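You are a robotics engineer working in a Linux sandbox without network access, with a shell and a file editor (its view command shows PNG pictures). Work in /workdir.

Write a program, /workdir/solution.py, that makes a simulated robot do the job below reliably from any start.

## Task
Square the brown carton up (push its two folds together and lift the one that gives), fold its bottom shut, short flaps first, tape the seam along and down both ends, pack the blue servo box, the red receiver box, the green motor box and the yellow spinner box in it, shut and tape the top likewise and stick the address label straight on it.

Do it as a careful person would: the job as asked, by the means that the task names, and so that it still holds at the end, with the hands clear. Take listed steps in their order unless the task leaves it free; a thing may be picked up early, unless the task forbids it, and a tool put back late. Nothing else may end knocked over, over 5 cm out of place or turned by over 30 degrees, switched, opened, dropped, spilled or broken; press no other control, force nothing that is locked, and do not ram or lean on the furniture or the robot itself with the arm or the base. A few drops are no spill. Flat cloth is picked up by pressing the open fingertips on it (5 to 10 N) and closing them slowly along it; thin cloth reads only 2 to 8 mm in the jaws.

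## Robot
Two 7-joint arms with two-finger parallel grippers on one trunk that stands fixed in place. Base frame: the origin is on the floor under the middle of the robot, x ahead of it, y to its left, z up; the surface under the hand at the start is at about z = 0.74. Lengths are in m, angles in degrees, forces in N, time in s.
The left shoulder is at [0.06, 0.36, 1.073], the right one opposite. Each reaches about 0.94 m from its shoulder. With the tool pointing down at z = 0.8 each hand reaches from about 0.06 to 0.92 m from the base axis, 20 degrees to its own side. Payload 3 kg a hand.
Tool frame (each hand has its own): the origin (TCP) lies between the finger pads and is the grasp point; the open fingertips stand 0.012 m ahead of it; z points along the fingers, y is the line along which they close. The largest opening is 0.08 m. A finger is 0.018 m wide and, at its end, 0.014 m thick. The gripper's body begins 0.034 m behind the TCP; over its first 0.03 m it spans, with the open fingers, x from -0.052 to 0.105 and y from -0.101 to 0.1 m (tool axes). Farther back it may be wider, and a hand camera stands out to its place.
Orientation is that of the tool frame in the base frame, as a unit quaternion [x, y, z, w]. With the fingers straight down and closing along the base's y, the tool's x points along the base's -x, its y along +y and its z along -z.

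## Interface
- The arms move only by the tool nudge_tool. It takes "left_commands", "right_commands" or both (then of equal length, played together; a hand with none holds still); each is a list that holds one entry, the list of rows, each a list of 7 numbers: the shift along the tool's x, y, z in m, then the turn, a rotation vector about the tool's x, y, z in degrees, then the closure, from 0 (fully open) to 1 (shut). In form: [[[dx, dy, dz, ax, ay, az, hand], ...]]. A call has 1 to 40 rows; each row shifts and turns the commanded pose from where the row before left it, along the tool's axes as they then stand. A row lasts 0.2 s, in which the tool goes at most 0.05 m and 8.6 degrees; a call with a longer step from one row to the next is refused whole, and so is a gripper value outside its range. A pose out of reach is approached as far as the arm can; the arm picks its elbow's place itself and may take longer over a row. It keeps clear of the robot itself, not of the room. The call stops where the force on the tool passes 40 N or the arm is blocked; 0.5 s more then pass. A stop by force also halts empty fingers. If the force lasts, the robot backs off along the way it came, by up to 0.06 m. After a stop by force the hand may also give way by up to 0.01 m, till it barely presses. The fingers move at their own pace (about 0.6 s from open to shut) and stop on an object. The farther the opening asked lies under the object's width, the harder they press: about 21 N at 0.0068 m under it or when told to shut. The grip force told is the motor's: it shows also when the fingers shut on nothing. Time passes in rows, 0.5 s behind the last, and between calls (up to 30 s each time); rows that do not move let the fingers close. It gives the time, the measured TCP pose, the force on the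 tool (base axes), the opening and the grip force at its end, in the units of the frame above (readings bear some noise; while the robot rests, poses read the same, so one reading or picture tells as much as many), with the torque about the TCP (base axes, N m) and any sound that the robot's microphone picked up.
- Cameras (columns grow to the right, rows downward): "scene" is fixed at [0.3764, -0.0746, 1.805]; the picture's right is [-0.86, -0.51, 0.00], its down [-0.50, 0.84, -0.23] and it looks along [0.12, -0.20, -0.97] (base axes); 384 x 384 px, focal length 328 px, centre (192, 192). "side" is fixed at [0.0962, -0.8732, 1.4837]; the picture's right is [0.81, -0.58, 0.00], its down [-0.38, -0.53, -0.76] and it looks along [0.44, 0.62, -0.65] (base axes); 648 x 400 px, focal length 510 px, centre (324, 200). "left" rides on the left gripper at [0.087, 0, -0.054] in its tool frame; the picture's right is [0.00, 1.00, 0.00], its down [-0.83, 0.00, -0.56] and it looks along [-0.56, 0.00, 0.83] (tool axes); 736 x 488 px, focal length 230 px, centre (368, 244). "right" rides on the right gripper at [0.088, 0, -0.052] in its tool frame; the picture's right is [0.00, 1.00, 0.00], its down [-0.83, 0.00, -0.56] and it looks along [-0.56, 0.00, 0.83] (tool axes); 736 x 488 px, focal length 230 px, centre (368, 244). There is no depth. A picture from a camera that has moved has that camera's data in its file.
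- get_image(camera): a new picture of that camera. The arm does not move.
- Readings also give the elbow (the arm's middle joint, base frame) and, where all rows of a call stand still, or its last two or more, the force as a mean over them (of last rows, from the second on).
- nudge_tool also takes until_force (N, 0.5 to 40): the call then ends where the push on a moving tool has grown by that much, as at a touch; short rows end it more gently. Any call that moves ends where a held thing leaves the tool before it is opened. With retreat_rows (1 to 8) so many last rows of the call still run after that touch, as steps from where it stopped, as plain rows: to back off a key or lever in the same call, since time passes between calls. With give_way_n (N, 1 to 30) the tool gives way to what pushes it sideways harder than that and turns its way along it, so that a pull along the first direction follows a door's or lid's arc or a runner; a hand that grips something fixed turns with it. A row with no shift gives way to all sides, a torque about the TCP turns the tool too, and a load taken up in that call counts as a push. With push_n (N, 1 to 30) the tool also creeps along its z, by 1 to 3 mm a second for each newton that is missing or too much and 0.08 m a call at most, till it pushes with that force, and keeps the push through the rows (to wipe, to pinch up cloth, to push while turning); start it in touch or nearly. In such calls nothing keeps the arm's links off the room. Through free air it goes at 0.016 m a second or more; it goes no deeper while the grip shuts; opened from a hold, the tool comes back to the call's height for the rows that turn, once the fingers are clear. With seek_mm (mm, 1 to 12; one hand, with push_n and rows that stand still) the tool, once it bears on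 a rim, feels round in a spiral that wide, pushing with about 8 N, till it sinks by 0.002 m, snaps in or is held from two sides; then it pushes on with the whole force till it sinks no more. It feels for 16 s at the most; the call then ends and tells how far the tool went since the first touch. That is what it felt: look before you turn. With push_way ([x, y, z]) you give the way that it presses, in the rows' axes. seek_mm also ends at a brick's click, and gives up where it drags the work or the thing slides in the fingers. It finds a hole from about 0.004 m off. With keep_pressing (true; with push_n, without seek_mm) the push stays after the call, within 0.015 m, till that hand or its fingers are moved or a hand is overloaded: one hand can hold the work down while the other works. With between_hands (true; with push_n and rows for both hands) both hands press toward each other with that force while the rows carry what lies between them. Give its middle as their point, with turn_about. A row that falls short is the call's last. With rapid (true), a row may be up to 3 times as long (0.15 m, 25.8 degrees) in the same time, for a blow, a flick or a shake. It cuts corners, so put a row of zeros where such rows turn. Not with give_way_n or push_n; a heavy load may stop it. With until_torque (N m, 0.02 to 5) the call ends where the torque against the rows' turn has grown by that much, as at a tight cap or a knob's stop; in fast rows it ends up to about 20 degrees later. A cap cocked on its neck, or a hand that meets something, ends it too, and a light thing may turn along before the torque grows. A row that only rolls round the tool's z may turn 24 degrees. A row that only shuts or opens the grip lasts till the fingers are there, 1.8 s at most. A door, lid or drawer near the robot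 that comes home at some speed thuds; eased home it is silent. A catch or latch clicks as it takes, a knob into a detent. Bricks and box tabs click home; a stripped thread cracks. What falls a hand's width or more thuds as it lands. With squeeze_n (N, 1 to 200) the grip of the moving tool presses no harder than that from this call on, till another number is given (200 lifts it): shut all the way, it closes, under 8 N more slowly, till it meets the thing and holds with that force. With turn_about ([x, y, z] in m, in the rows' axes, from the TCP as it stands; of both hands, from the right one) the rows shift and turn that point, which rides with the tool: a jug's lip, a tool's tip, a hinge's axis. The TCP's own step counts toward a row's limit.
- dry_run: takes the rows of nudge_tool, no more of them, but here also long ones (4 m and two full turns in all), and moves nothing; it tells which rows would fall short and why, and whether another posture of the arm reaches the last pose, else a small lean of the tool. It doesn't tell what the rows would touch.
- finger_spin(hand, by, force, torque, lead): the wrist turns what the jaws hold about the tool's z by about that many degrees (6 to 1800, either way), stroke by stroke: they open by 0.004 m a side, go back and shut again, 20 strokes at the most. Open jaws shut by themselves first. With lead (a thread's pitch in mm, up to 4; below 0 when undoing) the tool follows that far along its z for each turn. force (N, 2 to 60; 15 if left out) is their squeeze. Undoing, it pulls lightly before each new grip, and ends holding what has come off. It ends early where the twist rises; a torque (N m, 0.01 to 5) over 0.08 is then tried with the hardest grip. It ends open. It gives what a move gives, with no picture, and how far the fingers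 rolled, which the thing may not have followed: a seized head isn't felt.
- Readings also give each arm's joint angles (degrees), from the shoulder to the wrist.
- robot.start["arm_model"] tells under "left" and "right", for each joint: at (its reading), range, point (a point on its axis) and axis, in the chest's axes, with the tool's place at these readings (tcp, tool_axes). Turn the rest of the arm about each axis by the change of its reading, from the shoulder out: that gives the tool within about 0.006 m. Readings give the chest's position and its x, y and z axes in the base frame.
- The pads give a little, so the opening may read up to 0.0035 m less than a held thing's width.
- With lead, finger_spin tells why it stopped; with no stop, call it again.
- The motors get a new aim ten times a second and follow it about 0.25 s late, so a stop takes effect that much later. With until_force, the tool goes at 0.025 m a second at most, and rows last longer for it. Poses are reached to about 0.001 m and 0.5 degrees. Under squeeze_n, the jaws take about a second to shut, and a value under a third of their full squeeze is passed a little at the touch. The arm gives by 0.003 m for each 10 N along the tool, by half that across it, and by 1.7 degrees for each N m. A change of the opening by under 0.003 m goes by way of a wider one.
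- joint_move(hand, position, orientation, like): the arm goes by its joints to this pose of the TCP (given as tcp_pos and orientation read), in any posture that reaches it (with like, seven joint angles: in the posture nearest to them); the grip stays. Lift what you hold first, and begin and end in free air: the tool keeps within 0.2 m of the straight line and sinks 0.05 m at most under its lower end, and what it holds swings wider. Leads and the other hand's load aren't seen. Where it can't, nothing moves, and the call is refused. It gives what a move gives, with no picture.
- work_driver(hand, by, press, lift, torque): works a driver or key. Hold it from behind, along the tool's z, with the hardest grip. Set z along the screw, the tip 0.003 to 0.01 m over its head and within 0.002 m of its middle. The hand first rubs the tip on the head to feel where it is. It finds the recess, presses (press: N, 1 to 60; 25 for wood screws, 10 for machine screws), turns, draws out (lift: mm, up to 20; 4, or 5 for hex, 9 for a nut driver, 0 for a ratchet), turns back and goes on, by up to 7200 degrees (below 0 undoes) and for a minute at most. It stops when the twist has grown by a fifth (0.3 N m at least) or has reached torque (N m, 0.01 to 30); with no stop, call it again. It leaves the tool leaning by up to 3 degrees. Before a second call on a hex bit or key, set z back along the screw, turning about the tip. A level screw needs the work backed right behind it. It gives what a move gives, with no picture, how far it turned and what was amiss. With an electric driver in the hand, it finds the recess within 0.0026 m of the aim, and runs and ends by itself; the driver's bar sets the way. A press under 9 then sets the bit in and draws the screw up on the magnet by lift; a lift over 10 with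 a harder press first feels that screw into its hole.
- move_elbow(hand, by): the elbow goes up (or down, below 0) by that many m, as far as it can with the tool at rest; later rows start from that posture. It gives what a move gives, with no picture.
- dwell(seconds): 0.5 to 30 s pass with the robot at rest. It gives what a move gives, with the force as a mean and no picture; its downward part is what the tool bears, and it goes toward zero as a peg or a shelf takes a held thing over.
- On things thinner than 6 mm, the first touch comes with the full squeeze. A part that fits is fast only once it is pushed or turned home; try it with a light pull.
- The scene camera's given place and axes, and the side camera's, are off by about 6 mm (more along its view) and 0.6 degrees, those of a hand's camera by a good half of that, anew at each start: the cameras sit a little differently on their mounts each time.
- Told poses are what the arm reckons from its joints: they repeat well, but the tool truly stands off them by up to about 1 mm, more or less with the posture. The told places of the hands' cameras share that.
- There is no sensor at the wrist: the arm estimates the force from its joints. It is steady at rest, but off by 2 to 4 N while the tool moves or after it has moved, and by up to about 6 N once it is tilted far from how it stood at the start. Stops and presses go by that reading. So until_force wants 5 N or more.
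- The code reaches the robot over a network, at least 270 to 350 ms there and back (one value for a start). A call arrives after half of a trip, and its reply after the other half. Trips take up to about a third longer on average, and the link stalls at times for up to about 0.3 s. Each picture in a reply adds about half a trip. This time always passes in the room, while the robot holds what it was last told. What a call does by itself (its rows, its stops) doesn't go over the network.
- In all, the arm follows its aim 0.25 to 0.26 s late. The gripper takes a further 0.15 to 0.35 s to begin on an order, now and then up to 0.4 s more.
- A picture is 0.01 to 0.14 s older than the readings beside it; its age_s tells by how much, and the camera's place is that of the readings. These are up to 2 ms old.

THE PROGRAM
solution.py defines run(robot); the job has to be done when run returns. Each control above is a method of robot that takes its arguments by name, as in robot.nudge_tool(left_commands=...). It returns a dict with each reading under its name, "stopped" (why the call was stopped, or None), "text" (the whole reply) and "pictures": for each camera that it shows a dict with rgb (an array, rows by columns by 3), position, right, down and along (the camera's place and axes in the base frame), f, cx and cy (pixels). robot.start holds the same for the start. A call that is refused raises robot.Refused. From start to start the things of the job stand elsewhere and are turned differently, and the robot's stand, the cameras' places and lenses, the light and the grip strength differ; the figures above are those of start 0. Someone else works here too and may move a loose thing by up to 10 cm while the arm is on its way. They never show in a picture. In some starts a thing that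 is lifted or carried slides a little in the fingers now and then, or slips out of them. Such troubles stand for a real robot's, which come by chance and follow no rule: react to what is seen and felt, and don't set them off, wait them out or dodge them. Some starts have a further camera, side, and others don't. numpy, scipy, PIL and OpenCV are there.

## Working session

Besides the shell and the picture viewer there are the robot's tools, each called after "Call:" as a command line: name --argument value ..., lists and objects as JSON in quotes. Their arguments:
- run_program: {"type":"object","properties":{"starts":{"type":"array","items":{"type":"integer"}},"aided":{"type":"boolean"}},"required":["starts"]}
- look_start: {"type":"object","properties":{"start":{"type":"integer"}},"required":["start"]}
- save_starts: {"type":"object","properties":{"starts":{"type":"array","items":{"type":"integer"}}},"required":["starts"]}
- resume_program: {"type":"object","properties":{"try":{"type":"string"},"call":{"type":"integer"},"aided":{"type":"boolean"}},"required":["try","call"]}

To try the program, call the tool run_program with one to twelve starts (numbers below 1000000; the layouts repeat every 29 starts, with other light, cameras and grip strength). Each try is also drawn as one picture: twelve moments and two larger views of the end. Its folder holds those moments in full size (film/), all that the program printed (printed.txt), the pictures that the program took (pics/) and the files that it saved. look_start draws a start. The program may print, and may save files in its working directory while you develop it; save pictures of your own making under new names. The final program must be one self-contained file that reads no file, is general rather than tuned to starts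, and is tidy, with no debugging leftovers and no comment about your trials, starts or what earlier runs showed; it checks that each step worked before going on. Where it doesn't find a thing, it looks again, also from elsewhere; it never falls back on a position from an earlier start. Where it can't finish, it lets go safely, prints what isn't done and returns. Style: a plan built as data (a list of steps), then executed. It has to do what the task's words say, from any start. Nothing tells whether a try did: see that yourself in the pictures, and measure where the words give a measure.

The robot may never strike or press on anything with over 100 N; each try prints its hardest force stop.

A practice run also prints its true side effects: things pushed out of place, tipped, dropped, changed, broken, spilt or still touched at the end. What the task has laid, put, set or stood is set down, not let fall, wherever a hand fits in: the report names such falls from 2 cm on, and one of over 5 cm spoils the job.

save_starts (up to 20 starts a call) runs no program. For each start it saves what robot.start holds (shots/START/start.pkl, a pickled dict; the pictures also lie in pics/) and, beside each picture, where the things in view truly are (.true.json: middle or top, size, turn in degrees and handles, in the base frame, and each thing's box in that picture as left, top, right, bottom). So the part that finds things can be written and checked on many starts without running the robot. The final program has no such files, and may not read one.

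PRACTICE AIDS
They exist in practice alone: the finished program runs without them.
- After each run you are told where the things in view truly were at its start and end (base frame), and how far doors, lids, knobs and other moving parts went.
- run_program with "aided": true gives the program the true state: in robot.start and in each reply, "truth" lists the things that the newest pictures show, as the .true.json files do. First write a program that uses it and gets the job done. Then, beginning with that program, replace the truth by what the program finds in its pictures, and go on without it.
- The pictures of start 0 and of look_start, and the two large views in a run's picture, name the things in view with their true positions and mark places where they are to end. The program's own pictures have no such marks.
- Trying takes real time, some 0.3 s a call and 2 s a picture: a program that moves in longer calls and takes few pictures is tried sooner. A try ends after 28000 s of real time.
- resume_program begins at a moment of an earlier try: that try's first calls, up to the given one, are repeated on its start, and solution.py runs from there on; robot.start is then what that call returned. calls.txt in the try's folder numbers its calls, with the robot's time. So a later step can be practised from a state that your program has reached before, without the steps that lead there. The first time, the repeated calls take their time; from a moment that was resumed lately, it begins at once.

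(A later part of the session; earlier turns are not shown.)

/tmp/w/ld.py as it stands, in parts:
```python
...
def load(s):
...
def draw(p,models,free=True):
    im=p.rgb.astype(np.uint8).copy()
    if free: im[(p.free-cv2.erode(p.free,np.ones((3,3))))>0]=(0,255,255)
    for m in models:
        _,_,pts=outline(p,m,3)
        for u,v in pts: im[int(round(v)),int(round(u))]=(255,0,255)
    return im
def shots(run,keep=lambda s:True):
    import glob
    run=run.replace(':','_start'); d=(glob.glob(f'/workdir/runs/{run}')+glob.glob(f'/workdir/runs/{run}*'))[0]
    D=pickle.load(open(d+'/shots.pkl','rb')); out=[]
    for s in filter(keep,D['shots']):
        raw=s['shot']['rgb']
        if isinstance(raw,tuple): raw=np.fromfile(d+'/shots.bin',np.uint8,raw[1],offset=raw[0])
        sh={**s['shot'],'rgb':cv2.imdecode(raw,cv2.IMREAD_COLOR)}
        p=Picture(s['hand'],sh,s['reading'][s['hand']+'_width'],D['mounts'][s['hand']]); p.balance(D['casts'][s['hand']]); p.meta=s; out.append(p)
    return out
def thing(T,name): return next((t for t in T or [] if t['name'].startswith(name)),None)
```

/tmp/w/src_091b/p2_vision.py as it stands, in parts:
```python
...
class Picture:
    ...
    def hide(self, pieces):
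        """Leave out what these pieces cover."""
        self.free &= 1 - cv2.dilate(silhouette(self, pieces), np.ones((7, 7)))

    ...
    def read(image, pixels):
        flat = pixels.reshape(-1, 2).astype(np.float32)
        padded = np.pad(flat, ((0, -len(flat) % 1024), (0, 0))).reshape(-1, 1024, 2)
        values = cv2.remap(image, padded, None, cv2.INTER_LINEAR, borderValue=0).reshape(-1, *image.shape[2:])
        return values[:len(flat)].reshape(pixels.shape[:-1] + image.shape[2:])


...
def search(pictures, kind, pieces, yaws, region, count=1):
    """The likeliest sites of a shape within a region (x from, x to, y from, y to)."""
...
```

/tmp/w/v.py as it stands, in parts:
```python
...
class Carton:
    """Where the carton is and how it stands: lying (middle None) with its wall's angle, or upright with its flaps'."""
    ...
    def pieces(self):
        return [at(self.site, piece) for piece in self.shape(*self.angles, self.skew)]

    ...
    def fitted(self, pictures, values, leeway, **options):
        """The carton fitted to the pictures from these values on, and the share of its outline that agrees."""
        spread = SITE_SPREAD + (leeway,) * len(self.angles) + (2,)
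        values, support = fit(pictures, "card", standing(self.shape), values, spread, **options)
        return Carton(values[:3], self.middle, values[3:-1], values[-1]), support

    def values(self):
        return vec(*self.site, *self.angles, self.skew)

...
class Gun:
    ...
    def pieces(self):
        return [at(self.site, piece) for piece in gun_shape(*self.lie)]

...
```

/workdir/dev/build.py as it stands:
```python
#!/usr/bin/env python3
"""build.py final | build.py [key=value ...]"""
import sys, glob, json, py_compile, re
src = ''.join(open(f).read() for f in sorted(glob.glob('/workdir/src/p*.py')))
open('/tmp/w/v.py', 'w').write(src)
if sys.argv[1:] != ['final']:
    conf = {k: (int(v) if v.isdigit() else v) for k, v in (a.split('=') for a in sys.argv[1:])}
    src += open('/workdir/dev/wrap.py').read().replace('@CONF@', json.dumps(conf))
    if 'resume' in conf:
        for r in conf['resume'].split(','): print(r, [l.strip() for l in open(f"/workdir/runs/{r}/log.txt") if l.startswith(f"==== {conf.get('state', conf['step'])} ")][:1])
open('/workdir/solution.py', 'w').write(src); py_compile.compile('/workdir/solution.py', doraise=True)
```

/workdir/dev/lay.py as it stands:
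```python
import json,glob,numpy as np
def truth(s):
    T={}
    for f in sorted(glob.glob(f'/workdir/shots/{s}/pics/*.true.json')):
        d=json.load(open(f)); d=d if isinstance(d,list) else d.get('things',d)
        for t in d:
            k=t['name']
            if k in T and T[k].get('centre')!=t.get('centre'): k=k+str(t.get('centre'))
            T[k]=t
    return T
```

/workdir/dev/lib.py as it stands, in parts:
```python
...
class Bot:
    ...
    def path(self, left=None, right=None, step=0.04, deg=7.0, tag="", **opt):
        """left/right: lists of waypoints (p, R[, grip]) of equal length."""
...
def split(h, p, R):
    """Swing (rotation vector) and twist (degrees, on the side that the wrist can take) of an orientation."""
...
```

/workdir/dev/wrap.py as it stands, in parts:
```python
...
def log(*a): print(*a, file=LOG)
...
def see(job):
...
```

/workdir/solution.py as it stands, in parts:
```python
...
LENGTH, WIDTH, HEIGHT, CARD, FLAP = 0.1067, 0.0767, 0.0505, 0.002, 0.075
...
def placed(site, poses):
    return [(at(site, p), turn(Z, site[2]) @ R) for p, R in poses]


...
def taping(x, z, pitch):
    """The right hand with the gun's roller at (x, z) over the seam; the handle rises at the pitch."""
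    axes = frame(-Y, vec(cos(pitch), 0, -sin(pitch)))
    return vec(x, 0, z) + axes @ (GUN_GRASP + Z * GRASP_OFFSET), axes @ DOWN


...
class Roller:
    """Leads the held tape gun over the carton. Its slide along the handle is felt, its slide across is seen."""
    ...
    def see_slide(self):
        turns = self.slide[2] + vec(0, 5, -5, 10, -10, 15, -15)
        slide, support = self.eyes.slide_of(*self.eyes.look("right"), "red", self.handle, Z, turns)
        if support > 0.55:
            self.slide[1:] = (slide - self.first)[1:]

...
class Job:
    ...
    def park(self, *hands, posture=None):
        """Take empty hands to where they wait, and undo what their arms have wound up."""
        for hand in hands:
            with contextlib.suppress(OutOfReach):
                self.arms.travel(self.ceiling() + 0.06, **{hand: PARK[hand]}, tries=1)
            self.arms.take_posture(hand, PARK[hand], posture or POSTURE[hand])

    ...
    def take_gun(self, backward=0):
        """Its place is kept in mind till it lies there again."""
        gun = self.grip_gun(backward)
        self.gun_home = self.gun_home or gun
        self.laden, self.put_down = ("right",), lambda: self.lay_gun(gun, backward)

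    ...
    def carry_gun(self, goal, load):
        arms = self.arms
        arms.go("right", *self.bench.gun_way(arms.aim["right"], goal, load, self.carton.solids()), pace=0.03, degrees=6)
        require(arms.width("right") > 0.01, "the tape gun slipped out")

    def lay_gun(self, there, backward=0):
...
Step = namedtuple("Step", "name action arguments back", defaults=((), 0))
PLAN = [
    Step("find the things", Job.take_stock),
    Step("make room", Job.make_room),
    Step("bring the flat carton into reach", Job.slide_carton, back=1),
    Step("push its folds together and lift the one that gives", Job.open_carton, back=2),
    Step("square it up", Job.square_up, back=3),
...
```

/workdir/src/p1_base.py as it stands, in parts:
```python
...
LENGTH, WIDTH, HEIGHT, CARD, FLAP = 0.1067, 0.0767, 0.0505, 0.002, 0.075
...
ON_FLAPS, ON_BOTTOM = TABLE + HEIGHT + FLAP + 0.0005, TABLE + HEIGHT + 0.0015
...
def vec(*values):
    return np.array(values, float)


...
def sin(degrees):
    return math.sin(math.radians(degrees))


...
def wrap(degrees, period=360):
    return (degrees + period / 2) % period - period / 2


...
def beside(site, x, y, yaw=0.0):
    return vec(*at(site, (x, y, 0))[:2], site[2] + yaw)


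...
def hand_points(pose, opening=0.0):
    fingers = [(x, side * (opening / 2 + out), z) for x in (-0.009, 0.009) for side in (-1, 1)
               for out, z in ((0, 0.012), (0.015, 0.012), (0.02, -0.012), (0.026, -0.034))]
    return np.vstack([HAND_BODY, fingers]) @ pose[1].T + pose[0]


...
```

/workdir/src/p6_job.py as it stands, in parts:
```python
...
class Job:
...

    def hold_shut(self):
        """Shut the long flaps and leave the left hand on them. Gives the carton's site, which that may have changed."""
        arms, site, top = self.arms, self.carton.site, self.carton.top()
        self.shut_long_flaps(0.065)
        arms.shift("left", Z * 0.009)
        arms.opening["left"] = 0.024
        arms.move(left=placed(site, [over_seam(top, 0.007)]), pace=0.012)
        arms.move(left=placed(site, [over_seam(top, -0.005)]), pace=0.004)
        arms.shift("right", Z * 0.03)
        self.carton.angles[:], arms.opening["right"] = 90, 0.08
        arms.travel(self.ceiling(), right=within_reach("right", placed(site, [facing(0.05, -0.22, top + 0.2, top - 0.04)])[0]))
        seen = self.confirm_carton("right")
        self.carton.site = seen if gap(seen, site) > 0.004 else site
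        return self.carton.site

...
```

```bash
cd /tmp/w; cat /workdir/src/p2_vision.py | sed -n 1,260p
```

```text
# ---------------------------------------------------------------- seeing

CAMERA_AT, CAMERA_AXES = vec(0.087, 0, -0.053), frame(vec(-0.561, 0, 0.828), Y)


def view(eye, target, azimuth):
    """The hand's pose that aims its camera at the target, the picture's right along the azimuth."""
    R = frame(vec(*target) - eye, vec(cos(azimuth), sin(azimuth), 0)) @ CAMERA_AXES.T
    return vec(*eye) - R @ CAMERA_AT, R


def facing(x, y, z, target_z):
    """The view from (x, y, z) onto the vertical through the origin, the camera on the hand's far side from it."""
    return view((x, y, z), (0, 0, target_z), math.degrees(math.atan2(-y, -x)) + 90)


def rise(values, low, high):
    return np.clip((values - low) / (high - low), 0, 1)


def log_colours(rgb):
    red, green, blue = np.moveaxis(np.log(rgb + 4), -1, 0)
    return np.stack([red - green, green - blue, (red + green + blue) / 3], -1)


def brown(a, b):
    return (0.53 * a + 0.85 * b) * rise(np.abs(0.85 * a - 0.53 * b), 0.3, 0.15)


def unprinted(image):
    return cv2.morphologyEx(np.ascontiguousarray(image), cv2.MORPH_CLOSE, np.ones((7, 7)))


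# How much a colour (red-green, green-blue, light; relative to the table) looks like each thing.
TONES = {
    "card": lambda a, b, light: rise(brown(a, b), 0.07, 0.35) * rise(brown(a, b), 0.8, 0.6),
    "brown": lambda a, b, light: 0.53 * a + 0.85 * b,
    "table": lambda a, b, light: rise(np.abs(brown(a, b) - 0.15), 0.07, 0.13) * rise(light, -0.8, -0.45),
    "blue": lambda a, b, light: rise(np.minimum(-b, 0.1 - a), 0.05, 0.35),
    "red": lambda a, b, light: rise(a - np.abs(b - 0.12), 0.1, 0.6),
    "green": lambda a, b, light: rise(np.minimum(-a, b + 0.1), 0.05, 0.32),
    "yellow": lambda a, b, light: rise(np.minimum(b - 1.4 * a, b + 2 * a - 0.3), 0.08, 0.4),
    "gun": lambda a, b, light: rise(a + 0.2 * b, 0.27, 0.5),
    "dark": lambda a, b, light: rise(light, -0.25, -0.8) * rise(np.hypot(a, b), 0.3, 0.18),
    "paper": lambda a, b, light: unprinted(rise(light, -0.6, 0.3) * rise(np.hypot(a, b), 0.32, 0.1)),
    "light": lambda a, b, light: light,
    "mat": lambda a, b, light: -a,
}


class Picture:
    """What a hand's camera saw, and from where."""

    def __init__(self, hand, shot, opening, mount):
        self.hand, self.rgb = hand, np.asarray(shot["rgb"], np.float32)
        self.told = vec(*shot["position"]), np.column_stack([shot["right"], shot["down"], shot["along"]])
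        self.focal, self.centre = shot["f"], vec(shot["cx"], shot["cy"]) - 0.5
        self.colour, self.tones = None, {}
        self.correct(mount)
        self.free = np.ones(self.rgb.shape[:2], np.uint8)
        fingers = [[(x, side * (opening / 2 + out), z) for x, outs, z in ((0.011, (-0.003, 0.02), 0.015), (0.015, (0, 0.032), -0.034))
                    for out in outs] + [(-0.011, side * (opening / 2 - 0.003), 0.015)] for side in (-1, 1)]
        for part in fingers + [block((-0.05, -0.12, -0.06), (0.034, 0.12, -0.034))]:
            corners = self.told[0] + (np.array(part) - CAMERA_AT) @ CAMERA_AXES @ self.told[1].T
            cv2.fillConvexPoly(self.free, cv2.convexHull(self.project(corners).astype(np.int32)), 0)

    def correct(self, mount):
        """Apply the camera's offset and turn on its mount, both in its own axes."""
        self.eye, self.axes = self.told[0] + self.told[1] @ mount[:3], self.told[1] @ spin(mount[3:])

    def hide(self, pieces):
        """Leave out what these pieces cover."""
        self.free &= 1 - cv2.dilate(silhouette(self, pieces), np.ones((7, 7)))

    def project(self, points):
        local = (points - self.eye) @ self.axes
        return np.clip(self.centre + self.focal * local[..., :2] / np.maximum(local[..., 2:], 0.005), -5000, 5000)

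    def rays(self, pixels):
        rays = np.concatenate([(pixels - self.centre) / self.focal, np.ones(pixels.shape[:-1] + (1,))], -1) @ self.axes.T
        return rays / np.linalg.norm(rays, axis=-1, keepdims=True)

    def table_colours(self):
        """Log colours of the pixels that look at the middle of the table, as (red-green, green-blue, light)."""
        pixels = self.project(plane(np.arange(0.45, 0.8, 0.006), np.arange(-0.8, 0.0, 0.006), TABLE))
        return log_colours(self.read(self.rgb, pixels)[self.read(self.free, pixels) > 0])

    def balance(self, cast):
        """Take all colours relative to the table's."""
        seen = self.table_colours()
        grey = seen[np.abs(seen[:, :2] - cast).max(axis=1) < 0.05, 2]
        light = np.percentile(grey, 65) if len(grey) > 30 else math.log(180)
        self.colour = log_colours(cv2.GaussianBlur(self.rgb, (0, 0), 0.6)) - np.float32([*cast, light])

    def tone(self, kind):
        if kind not in self.tones:
            self.tones[kind] = np.ascontiguousarray(TONES[kind](*np.moveaxis(self.colour, -1, 0)), np.float32)
        return self.tones[kind]

    @staticmethod
    def read(image, pixels):
        flat = pixels.reshape(-1, 2).astype(np.float32)
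        padded = np.pad(flat, ((0, -len(flat) % 1024), (0, 0))).reshape(-1, 1024, 2)
        values = cv2.remap(image, padded, None, cv2.INTER_LINEAR, borderValue=0).reshape(-1, *image.shape[2:])
        return values[:len(flat)].reshape(pixels.shape[:-1] + image.shape[2:])


def plane(xs, ys, z):
    return np.stack(np.broadcast_arrays(xs[:, None], ys[None, :], z), -1)


def match_features(pictures):
    """Pixels that show the same spot in two pictures: (first, second, its pixels, the other's)."""
    pitch, low, sift = 0.001, vec(0.25, -1.0), cv2.SIFT_create(2500, contrastThreshold=0.02)
    grid, features = plane(np.arange(low[0], 1.1, pitch), np.arange(low[1], 0.45, pitch), TABLE + 0.03), []
    for picture in pictures:
        pixels = picture.project(grid)
        grey = picture.read(picture.rgb.mean(axis=2), pixels).astype(np.uint8)
        usable = (picture.read(picture.free, pixels) > 0) & (np.linalg.norm(grid - picture.eye, axis=-1) < 0.6)
        keys, codes = sift.detectAndCompute(grey, cv2.erode(usable.astype(np.uint8), np.ones((13, 13))))
        spots = np.array([(low[0] + key.pt[1] * pitch, low[1] + key.pt[0] * pitch, TABLE + 0.03) for key in keys])
        features.append((picture.project(spots), codes) if len(keys) > 1 else None)
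    matches = []
    for i, j in itertools.combinations(range(len(pictures)), 2):
        if features[i] and features[j]:
            good = [(a.queryIdx, a.trainIdx) for a, b in cv2.BFMatcher().knnMatch(features[i][1], features[j][1], k=2)
                    if a.distance < 0.75 * b.distance]
            if good:
                first, second = np.array(good).T
                matches.append((pictures[i], pictures[j], features[i][0][first], features[j][0][second]))
    return matches


def calibrate(pictures):
    """How each camera sits on its mount: so that the rays to the same spots meet."""
    matches = match_features(pictures)
    spread = np.tile(vec(0.003, 0.003, 0.003, 0.006, 0.006, 0.006), 2)

    def misses(mounts):
        for picture in pictures:
            picture.correct(mounts.reshape(2, 6)[HANDS.index(picture.hand)])
        gaps = [np.zeros(0)]
        for first, second, here, there in matches:
            across = np.cross(first.rays(here), second.rays(there))
            gaps.append(across @ (second.eye - first.eye) / np.linalg.norm(across, axis=1))
        return np.concatenate(gaps)

    mounts = np.zeros(12)
    for tolerance in (0.005, 0.002, 0.001, 0.0006):
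        close = np.abs(misses(mounts)) < 3 * tolerance
        mounts = least_squares(lambda m: np.concatenate([misses(m)[close] / tolerance, m / spread]),
                               mounts, x_scale=spread, loss="soft_l1").x
    return dict(zip(HANDS, mounts.reshape(2, 6)))


def table_cast(pictures):
    """The grey table's colour in these pictures of one camera."""
    seen = np.vstack([picture.table_colours() for picture in pictures])
    seen = seen[(np.abs(seen[:, :2]).max(axis=1) < 0.25) & (seen[:, 2] > np.percentile(seen[:, 2], 40)), :2]
    cast = np.median(seen, axis=0)
    return np.median(seen[np.abs(seen - cast).max(axis=1) < 0.06], axis=0)


def sample(pictures, kind, points, doubt=0.0):
    """The mean tone that the pictures show at the points."""
    total, count = 0.25 * doubt, doubt + 1e-6
    for picture in pictures:
        pixels = picture.project(points)
        seen = picture.read(picture.free, pixels)
        total, count = total + seen * picture.read(picture.tone(kind), pixels), count + seen
    return total / count


def table_edges(pictures):
    """The x of the table's front edge and the y where the green mat with the cloths begins."""
    xs, ys = np.arange(0.2, 0.6, 0.002), np.arange(-0.2, 0.3, 0.002)
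    table = sample(pictures, "table", plane(xs, np.arange(-0.7, -0.1, 0.01), TABLE))
    front = xs[4 + np.argmax(np.median(table[8:] - table[:-8], axis=1))]
    green = sample(pictures, "mat", plane(np.arange(front + 0.03, front + 0.4, 0.01), ys, TABLE))
    return front, ys[4 + np.argmax(np.median(green[:, 8:] - green[:, :-8], axis=0))]


def leaflet_foot(pictures):
    """The x at which the leaning leaflet stands: there the pictures agree on its drawings."""
    sheet = plane(np.arange(0.01, 0.13, 0.003), np.arange(-0.7, -0.25, 0.003), 0.0) @ turn(Y, -60).T + Z * TABLE

    def agreement(x):
        total, own = 0, 0
        for picture in pictures:
            pixels = picture.project(sheet + X * x)
            light = picture.read(picture.tone("light"), pixels)
            detail = np.clip(light - cv2.blur(light, (7, 7)), -0.2, 0.2)
            detail *= cv2.erode(picture.read(picture.free, pixels), np.ones((7, 7)))
            total, own = total + detail, own + detail ** 2
        return np.mean(total ** 2 - own)

    return max(np.arange(0.7, 1.05, 0.004), key=agreement)


# Shapes: each is a list of convex pieces, given by their corners in the frame of the thing's site.

def box_shape(size, base):
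    return [block((-size[0] / 2, -size[1] / 2, base), (size[0] / 2, size[1] / 2, base + size[2]))]


def tube_shape(angle):
    """The carton lying on a long wall, about that wall's middle, its short walls raised to the angle."""
    top = (0.15 * sin(angle) + 0.005) * Z - 0.15 * cos(angle) * Y
    bases = [block((-x, -y, TABLE), (x, y, TABLE))[::2]
             for x, y in ((HEIGHT, 0.105 + 0.0035 * sin(angle)), (TUBE, 0.102 + 0.0055 * sin(angle)))]
    return [np.vstack([base, base + top]) for base in bases]


def upright_shape(middle, near, far, right, left, skew=0.0):
    """The standing carton with its four upper flaps at these angles, and its short walls askew."""
    shear = np.array([X, turn(Z, skew) @ Y, Z])
    pieces = [block((-LENGTH - CARD, -WIDTH - CARD, TABLE), (LENGTH + CARD, WIDTH + CARD, middle + HEIGHT)) @ shear]
    for inward, angle in ((X, near), (-X, far), (Y, right), (-Y, left)):
        half, rise_by, span, yaw = (LENGTH, SHORT_HINGE, WIDTH, skew) if inward[0] else (WIDTH, HEIGHT, LENGTH, 0)
        axes = np.array([Z * cos(angle) + inward * sin(angle), np.cross(Z, inward), Z * sin(angle) - inward * cos(angle)])
        flap = block((0, 0.003 - span, -0.0015), (FLAP, span - 0.003, 0.0015))
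        pieces.append(flap @ axes @ turn(Z, -yaw) + Z * (middle + rise_by) - inward * half @ shear)
    return pieces


def lying(points, roll, pitch, z):
    """Points of the gun's own frame in that of its site."""
    return points @ (turn(Y, pitch) @ turn(X, roll)).T + Z * z


def gun_shape(*lie):
    roll = np.vstack([ring(ROLL, z, 20) for z in (-0.023, 0.023)]) + GUN_ROLL
    return [lying(piece, *lie) for piece in (roll, block(*GUN_HANDLE))]


def feeder_shape():
    return [block(*FEEDER)]


def label_shape(z):
    x, y = LABEL[0] / 2 + 0.0007, LABEL[1] / 2 + 0.0007
    return [block((-x, -y, z), (x, y, z))[::2]]


def standing(shape):
    """A model that takes a site, followed by the shape's own parameters."""
    return lambda values: [at(values[:3], piece) for piece in shape(*values[3:])]


def silhouette(picture, pieces):
    mask = np.zeros(picture.free.shape, np.uint8)
    for piece in pieces:
        cv2.fillConvexPoly(mask, cv2.convexHull(np.round(picture.project(piece) * 16).astype(np.int32)), 1, shift=4)
    return mask


def overlap(pictures, kind, pieces):
    """Grows with each pixel of the right tone that the pieces cover, and falls with each other one."""
    masks = [silhouette(picture, pieces) & picture.free for picture in pictures]
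```

```bash
cd /tmp/w; cat > h1.py <<'E'
from ld import *
P=shots('092:129',lambda s:s['n'] in(166,174))
ims=[]
for p in P:
    print([ (t['name'],t.get('centre'),t.get('yaw'),t.get('pivot'),t.get('now')) for t in p.meta['truth'] if 'carton' in t['name']])
p=P[-1]
for site in ((0.560,-0.312,5.1),(0.552,-0.3115,5.0)):
    c=Carton(site,ON_FLAPS,(90,90,90,90)); ims.append(cv2.resize(draw(p,[c.pieces()])[40:400,100:640],None,fx=1.5,fy=1.5,interpolation=cv2.INTER_CUBIC))
cv2.imwrite('o.png',np.hstack(ims)[...,::-1])
E
python3 h1.py
```

```text
[('brown carton', [0.559, -0.234, 0.866], -175.0, None, None), ('brown carton inside', None, -175.0, None, None), ('brown carton front bottom flap', [0.561, -0.264, 0.94], None, [0.559, -0.234, 0.917], 52.4), ('brown carton back bottom flap', [0.564, -0.357, 0.94], None, [0.567, -0.387, 0.917], 52.5), ('brown carton left bottom flap', [0.631, -0.303, 0.914], None, [0.669, -0.301, 0.913], 88.7), ('brown carton back wall', [0.567, -0.387, 0.866], None, [0.462, -0.395, 0.866], 92.4), ('brown carton left wall', [0.669, -0.301, 0.866], None, [0.671, -0.376, 0.866], 87.6), ('brown carton right bottom flap', [0.494, -0.318, 0.914], None, [0.456, -0.32, 0.913], 89.0), ('brown carton right wall', [0.456, -0.32, 0.866], None, [0.454, -0.245, 0.866], 87.6), ('brown carton front top flap', [0.559, -0.234, 0.778], None, [0.559, -0.234, 0.816], 1.4), ('brown carton back top flap', [0.567, -0.387, 0.778], None, [0.567, -0.387, 0.816], 0.4)]
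[('brown carton', [0.546, -0.235, 0.866], -175.0, None, None), ('brown carton inside', None, -175.0, None, None), ('brown carton right bottom flap', [0.487, -0.316, 0.913], None, [0.45, -0.321, 0.913], 90.1), ('brown carton front bottom flap', [0.549, -0.273, 0.917], None, [0.545, -0.235, 0.917], 90.3), ('brown carton back bottom flap', [0.563, -0.349, 0.917], None, [0.567, -0.387, 0.917], 90.3), ('brown carton right wall', [0.45, -0.321, 0.866], None, [0.441, -0.247, 0.866], 92.4), ('brown carton back wall', [0.567, -0.387, 0.866], None, [0.462, -0.395, 0.866], 87.6), ('brown carton left bottom flap', [0.625, -0.306, 0.913], None, [0.662, -0.301, 0.913], 90.0), ('brown carton left wall', [0.662, -0.301, 0.866], None, [0.671, -0.375, 0.866], 92.4), ('brown carton front top flap', [0.546, -0.236, 0.778], None, [0.546, -0.235, 0.816], 1.5), ('brown carton back top flap', [0.567, -0.387, 0.778], None, [0.567, -0.387, 0.816], 0.2)]
```

View /tmp/w/o.png

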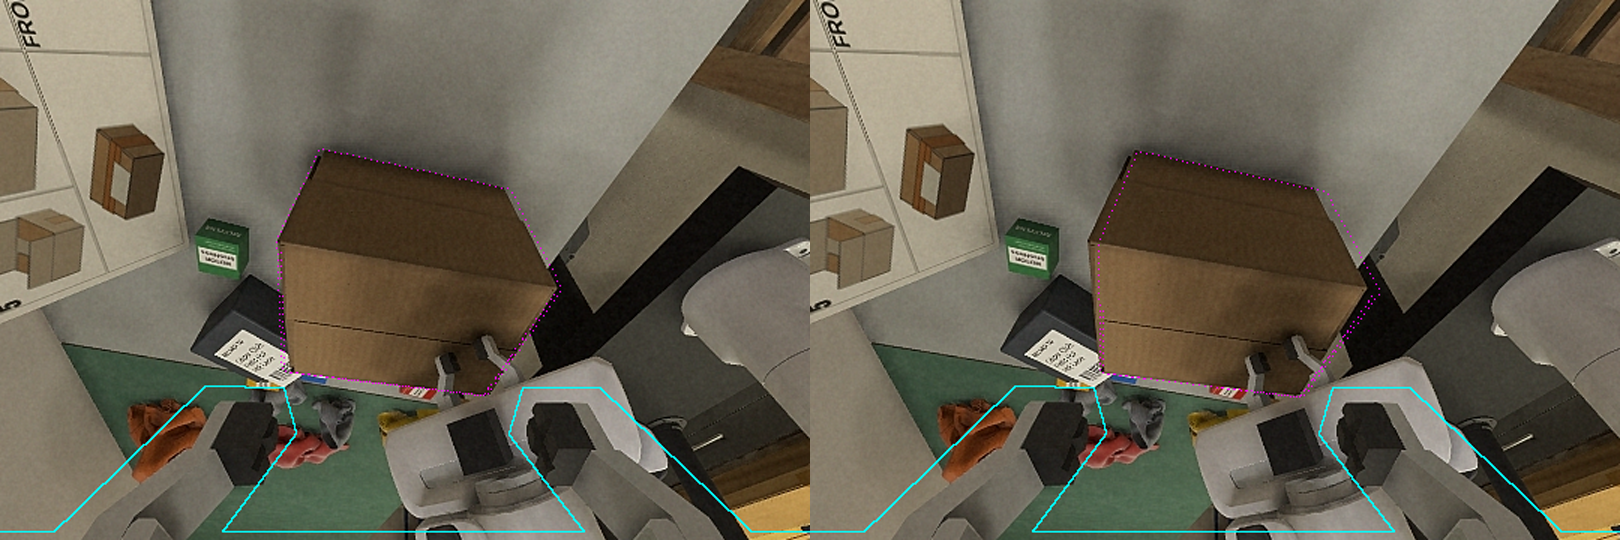

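```bash
cd /tmp/w; sed -n 260,340p /workdir/src/p2_vision.py; cat > h2.py <<'E'
from ld import *
import glob,re
out=[]
for r in sys.argv[1:]:
  for d in sorted(glob.glob(f'/workdir/runs/{r}_start*')):
    run=os.path.basename(d).replace('_start',':')
    try: D=pickle.load(open(d+'/shots.pkl','rb'))
    except Exception: continue
    L=open(d+'/log.txt').read().split('\n'); see=None
    for i,l in enumerate(L):
        if l.startswith('===='): step=int(l.split()[1])
        m=re.search(r'SEE (\d+),(-?\d+) y(\S+) a\S+ sk(\S+)',l)
        if m: see=list(map(float,m.groups()))
        if 'FIT card' in l and any('hold_shut' in x for x in L[i-3:i]) and step==9:
            n=[int(re.match(r'\[(\d+)\]',x).group(1)) for x in L[i-3:i] if 'hold_shut' in x][-1]+1
            p=shots(run,lambda s:s['n']==n)[0]; rd=p.meta['reading']
            pts=hand_points((vec(*rd['left_tcp_pos']),Rotation.from_quat(rd['left_orientation']).as_matrix()),rd['left_width'])
            p.hide([pts[(pts-p.eye)@p.axes[:,2]>0.02]])
            T=p.meta['truth']; W=[t for t in T if t['name'].endswith('wall') or t['name']=='brown carton']
            if len(W)<4: continue
            c=np.mean([t['centre'] for t in W],axis=0); yaw=wrap(thing(T,'brown carton')['yaw'],180)
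            far=max(W,key=lambda t:t['centre'][0])['centre']; lw=max(W,key=lambda t:t['centre'][1])['centre']; rw=min(W,key=lambda t:t['centre'][1])['centre']
            sk=math.degrees(math.atan2(rw[0]-lw[0],lw[1]-rw[1]))-yaw
            site=vec(see[0]/1000,see[1]/1000,see[2]); res=[]
            for s0,k in ((site,see[3]),(beside(site,-WIDTH*sin(2.4-see[3]),0),2.4)):
                C=Carton(s0,ON_FLAPS,(90,)*4,k); F,q=C.fitted([p],C.values(),4,reaches=(20,12,8,5,4,3))
                res+=[(s0[0]-c[0])*1000,(F.site[0]-c[0])*1000,F.skew,q]
            print(run,f"true skew {sk:.1f} see skew {see[3]:.0f}",np.round(res,1)); out.append(res)
out=np.array(out); print(out.mean(0),out.std(0),out.min(0),out.max(0),sep='\n')
E
python3 h2.py 086 088 089 091
```

```text
    masks = [silhouette(picture, pieces) & picture.free for picture in pictures]
    return sum((cv2.mean(picture.tone(kind), mask)[0] - 0.5) * cv2.countNonZero(mask) for picture, mask in zip(pictures, masks))


def outline(picture, pieces, reach):
    """Points of the pieces' outline: their weights over the corners, their normals, and how far out the tone ends."""
    corners, spots, first = picture.project(np.vstack(pieces)), [], 0
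    for piece in pieces:
        hull = first + cv2.convexHull(corners[first:first + len(piece)].astype(np.float32), returnPoints=False)[:, 0]
        for a, b in zip(hull, np.roll(hull, -1)):
            count = min(int(np.linalg.norm(corners[b] - corners[a]) / 4 + 0.3), 60)
            spots += [(a, b, (k + 0.5) / count) for k in range(count)]
        first += len(piece)
    a, b, share = np.array(spots or [(0, 1, 0.5)]).T
    weights = np.eye(len(corners))[a.astype(int)] * (1 - share[:, None]) + np.eye(len(corners))[b.astype(int)] * share[:, None]
    points, along = weights @ corners, corners[b.astype(int)] - corners[a.astype(int)]
    normals = along[:, ::-1] * (1, -1) / (np.linalg.norm(along, axis=1, keepdims=True) + 1e-9)
    keep = picture.read(silhouette(picture, pieces), points + 3 * normals) == 0
    for offset in (-reach - 2, reach + 2):
        keep &= picture.read(picture.free, points + offset * normals) > 0
    return weights[keep], normals[keep], points[keep]


def tone_edges(picture, kind, points, normals, reach):
    """How far along each normal the tone falls off, and whether it does so clearly."""
    offsets = np.arange(-reach - 1.5, reach + 1.6, 0.5)
    tone = picture.read(picture.tone(kind), points[:, None] + offsets[:, None] * normals[:, None])
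    fall, offsets = tone[:, :-6] - tone[:, 6:], offsets[3:-3]
    peak = np.argmax(fall * (1 - 0.4 * np.abs(offsets) / reach), axis=1)
    weights = np.maximum(fall, 0) ** 2 * (np.abs(offsets - offsets[peak, None]) <= 2)
    return weights @ offsets / (weights.sum(axis=1) + 1e-9), fall[np.arange(len(fall)), peak] > 0.22


def fit(pictures, kind, model, guess, spread, reaches=(12, 8, 5, 4, 3, 3)):
    """Move a model till its outline lies on the tone's edges. Gives its parameters and the share that agrees."""
    values, spread, support = vec(*guess), vec(*spread), 0.0
    for reach in reaches:
        pieces = model(values)
        shapes = np.array([np.vstack(pieces)] + [np.vstack(model(values + 0.01 * step)) for step in np.diag(spread)])
        slopes, gaps, clear = [np.zeros((0, len(values)))], [np.zeros(0)], [np.zeros(0, bool)]
        for picture in pictures:
            weights, normals, points = outline(picture, pieces, reach)
            if len(points):
                outward = np.sum(weights @ picture.project(shapes) * normals, axis=-1)
                slopes.append((outward[1:] - outward[0]).T / 0.01)
                for found, more in zip((gaps, clear), tone_edges(picture, kind, points, normals, reach)):
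                    found.append(more)
        slopes, gaps, clear = np.vstack(slopes), np.concatenate(gaps), np.concatenate(clear)
        step = np.zeros(len(values))
        for _ in range(6):
            trust = slopes.T * clear / (1 + ((gaps - slopes @ step) / (0.3 * reach)) ** 2) ** 2
            step = np.linalg.solve(trust @ slopes + 9 * np.eye(len(values)), trust @ gaps - 9 * (values - guess) / spread)
        values = values + step * spread
        support = np.sum(clear & (np.abs(gaps - slopes @ step) < 1.6)) / max(len(gaps), 20)
    return values, support


def search(pictures, kind, pieces, yaws, region, count=1):
    """The likeliest sites of a shape within a region (x from, x to, y from, y to)."""
    pitch, border = 0.005, 66
    xs, ys = (np.arange(low - border * pitch, high + border * pitch, pitch) for low, high in (region[:2], region[2:]))
    points = np.vstack([piece.mean(axis=0) + k * (piece - piece.mean(axis=0)) for piece in pieces for k in (0.92, 0.6)]
                       + [piece.mean(axis=0) + 0.92 * ((a + b) / 2 - piece.mean(axis=0))
                          for piece in pieces if len(piece) <= 8 for a, b in itertools.combinations(piece, 2)])
    levels = np.round(points[:, 2], 2)
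    maps = {z: sample(pictures, kind, plane(xs, ys, z), doubt=0.5) for z in set(levels)}
    scores = np.zeros((len(yaws), len(xs) - 2 * border, len(ys) - 2 * border))
    for score, yaw in zip(scores, yaws):
        for (i, j), z in zip(np.round((points @ turn(Z, yaw).T)[:, :2] / pitch).astype(int) + border, levels):
            score += maps[z][i:i + score.shape[0], j:j + score.shape[1]]
    sites = []
    for _ in range(count):
        k, i, j = np.unravel_index(np.argmax(scores), scores.shape)
        sites.append(vec(xs[i + border], ys[j + border], yaws[k]))
        scores[:, max(i - 8, 0):i + 9, max(j - 8, 0):j + 9] = 0
    return sites
086:61 true skew 2.4 see skew -3 [ 6.5  4.  -2.4  0.6 -0.7 -1.4  2.1  0.8]
086:62 true skew 2.6 see skew -4 [ 6.5  5.9 -4.1  0.6 -2.  -2.1  2.   0.8]
086:70 true skew 2.6 see skew -4 [ 7.2  5.6 -3.7  0.6 -1.3 -1.5  2.1  0.8]
086:73 true skew 2.2 see skew -3 [ 7.   4.6 -3.1  0.6 -0.2 -1.6  3.   0.7]
086:77 true skew 2.2 see skew -3 [ 5.   4.4 -3.2  0.7 -2.2 -2.9  2.3  0.8]
086:83 true skew 2.6 see skew -3 [ 6.5  5.2 -2.7  0.6 -0.7 -1.1  2.7  0.7]
088:87 true skew 2.1 see skew -2 [ 5.2  3.4 -1.7  0.6 -0.6 -1.   1.8  0.6]
088:88 true skew 2.3 see skew -4 [ 9.5  3.9 -3.8  0.6  1.  -3.2  2.   0.6]
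088:93 true skew 1.9 see skew -3 [ 6.7  4.3 -2.9  0.7 -0.5 -2.5  2.4  0.7]
088:94 true skew 2.7 see skew -3 [ 4.   3.  -2.9  0.6 -3.2 -3.1  2.7  0.7]
088:96 true skew 1.9 see skew -3 [ 7.7  5.3 -3.1  0.7  0.5 -1.4  2.2  0.7]
088:97 true skew 2.0 see skew -3 [ 8.   4.8 -3.1  0.6  0.8 -1.6  2.   0.7]
088:98 true skew 2.6 see skew -3 [ 7.7  5.6 -2.6  0.7  0.5 -0.5  1.9  0.8]
088:98 true skew 2.4 see skew 1 [ 0.5  0.3  1.3  0.8 -1.4 -0.8  2.1  0.8]
088:98 true skew 2.1 see skew 0 [ 0.5  1.7  0.1  0.8 -2.7 -1.5  2.4  0.8]
089:107 true skew 2.2 see skew -4 [ 5.   6.3 -4.4  0.7 -3.5 -3.1  2.5  0.8]
089:108 true skew 2.6 see skew -2 [ 7.2  4.  -2.   0.7  1.4 -1.2  2.2  0.7]
089:113 true skew 2.2 see skew -3 [ 7.8  4.4 -3.   0.6  0.5 -2.2  2.1  0.7]
089:115 true skew 2.0 see skew -3 [ 7.   6.2 -3.7  0.7 -0.2 -1.7  2.2  0.8]
091:119 true skew 2.5 see skew -3 [ 6.8  3.9 -2.5  0.5 -0.4 -1.7  2.8  0.7]
091:119 true skew 2.8 see skew 1 [-0.2 -1.7  1.9  0.7 -2.1 -2.   2.3  0.7]
091:119 true skew 2.9 see skew 1 [-0.5 -1.7  1.5  0.8 -2.4 -2.4  2.2  0.7]
091:119 true skew 1.8 see skew 1 [-0.8 -1.   1.5  0.7 -2.6 -1.6  2.1  0.7]
091:119 true skew 2.1 see skew 1 [ 1.5 -1.5  1.6  0.7 -0.4 -1.7  2.1  0.8]
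091:119 true skew 2.5 see skew 1 [-0.8 -1.5  1.6  0.8 -2.6 -2.2  2.2  0.7]
091:119 true skew 2.7 see skew 1 [-0.2 -1.   1.5  0.8 -2.1 -2.   2.4  0.7]
091:129 true skew 2.9 see skew -2 [ 8.5  4.4 -1.3  0.7  2.6  1.4  1.9  0.7]
091:129 true skew 2.8 see skew 3 [-0.5  0.1  2.4  0.7  0.3  0.3  2.1  0.7]
091:130 true skew 2.2 see skew -4 [ 7.   4.1 -3.8  0.6 -1.5 -3.3  2.2  0.8]
091:130 true skew 2.5 see skew 0 [-0.2 -1.3  0.7  0.8 -3.5 -3.3  2.4  0.8]
091:138 true skew 2.5 see skew -3 [ 7.2  4.7 -2.6  0.6  0.1 -0.5  2.7  0.7]
091:142 true skew 2.5 see skew -4 [ 6.2  4.2 -3.7  0.6 -2.3 -3.1  1.9  0.7]
091:143 true skew 2.1 see skew -4 [ 6.5  4.1 -3.6  0.6 -2.  -2.1  2.5  0.7]
[ 4.735  2.985 -1.686  0.669 -1.019 -1.775  2.252  0.735]
[3.343 2.636 2.165 0.068 1.497 1.035 0.282 0.044]
[-0.75  -1.694 -4.417  0.524 -3.55  -3.296  1.804  0.627]
[9.5   6.263 2.369 0.801 2.631 1.429 3.047 0.823]
```

```bash
cd /tmp/w; cat > g7.py <<'E'
from ld import *
import glob
rows=[]
for r in sys.argv[1:]:
  for d in sorted(glob.glob(f'/workdir/runs/{r}_start*')):
    try: D=pickle.load(open(d+'/shots.pkl','rb'))
    except Exception: continue
    seq=[]; out=[]; G=[]
    for s in D['shots']+[None]:
        ok=s and s['hand']=='right' and s['who'].startswith('tape:') and 0.015<s['reading']['right_width']<0.04
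        if ok:
            g=thing(s['truth'],'red tape gun')
            if g:
                R=Rotation.from_quat(s['reading']['right_orientation']).as_matrix(); p=vec(*s['reading']['right_tcp_pos'])
                seq.append((s['n'],R.T@(vec(*g['centre'])-p)*1000)); G.append(s['reading']['right_grasp_force'])
        elif seq and (not s or not s['who'].startswith('tape:')):
            if len(seq)>1: out.append(f"{seq[1][1][2]-seq[0][1][2]:.0f}(x{seq[0][1][0]:.0f})")
            seq=[]
    if G: rows.append((np.median(G),os.path.basename(d),' '.join(out)))
for g,n,o in sorted(rows): print(g,n,o)
E
python3 g7.py 086 088 089 091 092
```

```text
21.9 091_start129 14(x-49) 14(x-48)
22.1 089_start107 7(x-47) 6(x-46)
22.1 092_start129 15(x-47)
22.95 091_start139 10(x-46) 7(x-46)
23.0 089_start101 5(x-46) 10(x-48)
24.1 091_start138 6(x-43) -0(x-43)
25.0 088_start98 8(x-45) 11(x-46) 3(x-46) 3(x-45)
25.9 091_start143 0(x-46) -0(x-47)
25.95 088_start93 -1(x-47) 0(x-47)
26.0 089_start110 4(x-47) 4(x-46)
26.1 086_start83 1(x-46) 3(x-46)
28.15 086_start80 0(x-48) -0(x-47)
31.0 086_start66 0(x-46) 0(x-47)
31.0 086_start70 -2(x-44) -1(x-44)
31.1 089_start111 -0(x-46) -0(x-46)
33.0 089_start103 3(x-43) 2(x-44)
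33.0 091_start130 0(x-47) 0(x-48)
33.1 089_start100 0(x-45) -0(x-46)
33.1 089_start113 -0(x-44)
34.1 089_start115 -0(x-47) -0(x-47)
34.9 089_start108 1(x-48)
35.849999999999994 088_start104 -0(x-46) -0(x-46)
35.95 088_start92 -0(x-45) -0(x-46)
36.099999999999994 091_start119 -1(x-42)
37.0 086_start75 1(x-49) 0(x-48)
37.0 086_start85 -0(x-46) -1(x-43)
37.0 088_start94 -0(x-45) -0(x-45)
37.9 088_start89 0(x-46) 2(x-46)
37.95 088_start97 1(x-45) 0(x-46)
38.0 086_start62 -1(x-44) -1(x-45)
38.0 091_start137 -2(x-44) -1(x-44)
38.9 086_start61 -0(x-46) -0(x-46)
40.1 086_start77 0(x-47) -1(x-47)
40.9 088_start87 1(x-47) 1(x-47)
40.9 091_start142 1(x-46) 2(x-47)
41.0 088_start88 1(x-45) 0(x-45)
41.1 086_start73 -0(x-45) 0(x-45)
42.0 091_start131 1(x-46) -0(x-46)
42.1 089_start105 -0(x-44) -2(x-43)
44.0 088_start96 0(x-46) -1(x-46)
44.05 091_start132 -0(x-47) -1(x-48)
```

```bash
cd /tmp/w; cat > t1.py <<'E'

def test(job):
    global GUN_GRASP, GRASP_OFFSET
    site, top = job.carton.site, job.carton.top() + 0.05
    job.park("left")
    for gx, go in ((187, 8), (178, 8), (178, 3), (187, 3), (178, 8), (178, 3), (178, 0)):
        GUN_GRASP, GRASP_OFFSET = vec(-gx / 1000, 0.033, 0), go / 1000
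        log('#### variant', gx, go)
        job.take_gun()
        roller = Roller(job.arms, job.eyes, job.carton)
        job.carry_gun(placed(site, [taping(LENGTH + 0.03, top + 0.045, 102)])[0], job.gun_home.load())
        roller.see_slide()
        log('#### slide', gx, go, np.round(roller.slide, 4))
        job.lay_gun(job.gun_home)
PLAN[9] = Step("tape the bottom", test)
E
/workdir/dev/build.py resume=091_start129 step=9 last=9 attempts=1; cat t1.py >> /workdir/solution.py
```

```text
091_start129 ['==== 9 tape the bottom after call 164 cpu 52']
```

Call:
resume_program --try "091_start129" --call 164 --aided true

```text
start 129: the program ran to its end; ended at 752 s after 121 calls; force stops 0; side effects: none; picture: runs/093_start129/film.png
truly, at the start (base frame, m): brown carton middle [0.542, -0.271, 0.742], turned -77.0 degrees; blue servo box middle [0.468, -0.104, 0.754], turned 26.0 degrees; brown carton inside top [0.499, -0.281, 0.818], turned -77.0 degrees; red receiver box middle [0.43, -0.005, 0.752], turned 84.0 degrees; green motor box middle [0.549, -0.094, 0.76], turned 3.0 degrees; yellow spinner box middle [0.688, 0.023, 0.758], turned -78.0 degrees; address label middle [0.699, -0.089, 0.815], turned -120.0 degrees; yellow polishing cloth middle [0.383, 0.151, 0.763], its own corners [[0.462, 0.175, 0.743], [0.442, 0.101, 0.75], [0.401, 0.096, 0.741], [0.357, 0.234, 0.742]], 22% lying open; brown carton left bottom flap middle [0.453, -0.262, 0.748], turned to 0.0 degrees (shut 90.0, open 0.0); brown carton front bottom flap middle [0.456, -0.292, 0.742], turned to 0.0 degrees (shut 90.0, open 0.0); brown carton back bottom flap middle [0.491, -0.438, 0.751], turned to 0.0 degrees (shut 90.0, open 0.0); grey sock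 middle [0.561, 0.13, 0.769], its own corners (two of the hem, then the upper outer ends) [[0.535, 0.095, 0.745], [0.59, 0.147, 0.749], [0.548, 0.166, 0.75], [0.593, 0.171, 0.75]], the middle of its top edge [0.559, 0.091, 0.775], 21% lying open; brown carton right bottom flap middle [0.501, -0.466, 0.744], turned to -0.0 degrees (shut 90.0, open 0.0); brown carton left wall middle [0.535, -0.242, 0.748], turned to 2.0 degrees (shut 90.0, open 0.0); brown carton back wall middle [0.577, -0.417, 0.751], turned to 178.0 degrees (shut 90.0, open 0.0); brown carton right wall middle [0.584, -0.446, 0.744], turned to 2.0 degrees (shut 90.0, open 0.0)
truly, at the end (base frame, m): brown carton middle [0.559, -0.234, 0.866], turned -175.0 degrees; blue servo box middle [0.624, -0.013, 0.754], turned -3.0 degrees; brown carton inside top [0.566, -0.31, 0.911], turned -175.0 degrees; red receiver box middle [0.43, -0.005, 0.752], turned 84.0 degrees; green motor box middle [0.768, -0.229, 0.76], turned 0.0 degrees; yellow spinner box middle [0.708, 0.032, 0.758], turned -91.0 degrees; address label middle [0.699, -0.089, 0.815], turned -120.0 degrees; red tape gun middle [0.606, -0.643, 0.769], turned 21.0 degrees; glider kit middle [0.668, -0.874, 0.775], turned 2.0 degrees; brown carton back wall middle [0.567, -0.387, 0.866], turned to 92.4 degrees (shut 90.0, open 0.0); brown carton back bottom flap middle [0.564, -0.357, 0.94], turned to 52.5 degrees (shut 90.0, open 0.0); brown carton back top flap middle [0.567, -0.387, 0.778], turned to 0.4 degrees (shut 90.0, open 0.0); brown carton right bottom flap middle [0.494, -0.318, 0.914], turned to 89.0 degrees (shut 90.0, open 0.0); brown carton left bottom flap middle [0.631, -0.303, 0.914], turned to 88.7 degrees (shut 90.0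, open 0.0); brown carton right wall middle [0.456, -0.32, 0.866], turned to 87.6 degrees (shut 90.0, open 0.0); brown carton left wall middle [0.669, -0.301, 0.866], turned to 87.6 degrees (shut 90.0, open 0.0)
truly, parts that move: brown carton left bottom flap turns from 90 (shut) to 0 (open) degrees: 0 at the start, 0 to 88.7 on the way, 88.7 at the end; brown carton front bottom flap turns from 90 (shut) to 0 (open) degrees: 0 at the start, 0 to 52.4 on the way, 52.4 at the end; brown carton back bottom flap turns from 90 (shut) to 0 (open) degrees: 0 at the start, 0 to 52.5 on the way, 52.5 at the end; brown carton right bottom flap turns from 90 (shut) to 0 (open) degrees: -0 at the start, -0 to 89 on the way, 89 at the end; brown carton left wall turns from 90 (shut) to 0 (open) degrees: 2 at the start, 2 to 87.6 on the way, 87.6 at the end; brown carton back wall turns from 90 (shut) to 0 (open) degrees: 178 at the start, 92.4 to 178 on the way, 92.4 at the end; brown carton right wall turns from 90 (shut) to 0 (open) degrees: 2 at the start, 2 to 87.6 on the way, 87.6 at the end; brown carton back top flap turns from 90 (shut) to 0 (open) degrees: 0.4 at the start, 0.4 to 0.4 on the way, 0.4 at the end
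The carton is packed, taped and labelled.
```

```bash
cd /workdir; grep -E "####|SLIDE|TROUBLE|grip_gun.*w2" runs/093_start129/log.txt | cut -c1-200
```

```text
#### variant 187 8
[174] nudge grip_gun:1855 t454 |R 562,-671,777 F1,-2,-1 w22.0 q-9,38,-22,116,26,31,-71
   SLIDE red -0.5,-1.1 -1.0 q0.97
   SLIDE red -1.3,-1.4 15.8 q0.90
#### slide 187 8 [ 0.00000e+00 -3.00000e-04  1.67995e+01]
#### variant 178 8
[191] nudge grip_gun:1855 t499 |R 574,-667,777 F1,-1,-0 w22.0 q-9,39,-21,114,26,32,-70 ## gun[601,-637,769 y22 t0] 
   SLIDE red 2.2,-0.5 -0.4 q0.99
   SLIDE red -0.1,-1.5 1.9 q0.94
#### slide 178 8 [ 0.0000e+00 -1.0000e-03  2.2901e+00]
#### variant 178 3
[208] nudge grip_gun:1855 t544 |R 574,-669,772 F1,-1,1 w22.0 q-9,40,-21,114,26,32,-70 ## gun[601,-639,769 y22 t0] 
   SLIDE red 0.0,-0.6 -0.4 q1.00
   SLIDE red -0.4,-1.5 3.4 q0.95
#### slide 178 3 [ 0.0000e+00 -1.0000e-03  3.8403e+00]
#### variant 187 3
[225] nudge grip_gun:1855 t589 |R 565,-673,772 F2,-2,1 w22.0 q-10,39,-21,115,26,31,-71
   SLIDE red -0.0,-0.7 -0.6 q0.97
   SLIDE red -0.5,-1.0 15.2 q0.29
#### slide 187 3 [0. 0. 0.]
#### variant 178 8
[242] nudge grip_gun:1855 t634 |R 576,-670,777 F3,-2,-0 w22.0 q-9,39,-21,113,26,32,-69 ## gun[604,-640,769 y21 t0] 
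   SLIDE red 1.8,-0.1 -0.1 q0.99
   SLIDE red -0.2,-1.3 1.5 q0.94
#### slide 178 8 [ 0.0000e+00 -1.2000e-03  1.5967e+00]
#### variant 178 3
[259] nudge grip_gun:1855 t678 |R 576,-671,772 F2,-2,1 w22.0 q-10,40,-21,113,26,32,-69 ## gun[604,-641,769 y22 t0] 
   SLIDE red -0.0,-0.6 -0.6 q0.98
   SLIDE red 0.0,-2.2 5.7 q0.89
#### slide 178 3 [ 0.0000e+00 -1.6000e-03  6.3465e+00]
#### variant 178 0
[276] nudge grip_gun:1855 t724 |R 578,-672,769 F0,-2,1 w22.0 q-10,40,-20,112,26,32,-70
   SLIDE red -0.0,0.1 -0.3 q0.97
   SLIDE red -0.4,-2.1 7.5 q0.88
#### slide 178 0 [ 0.0000e+00 -2.2000e-03  7.8053e+00]
```

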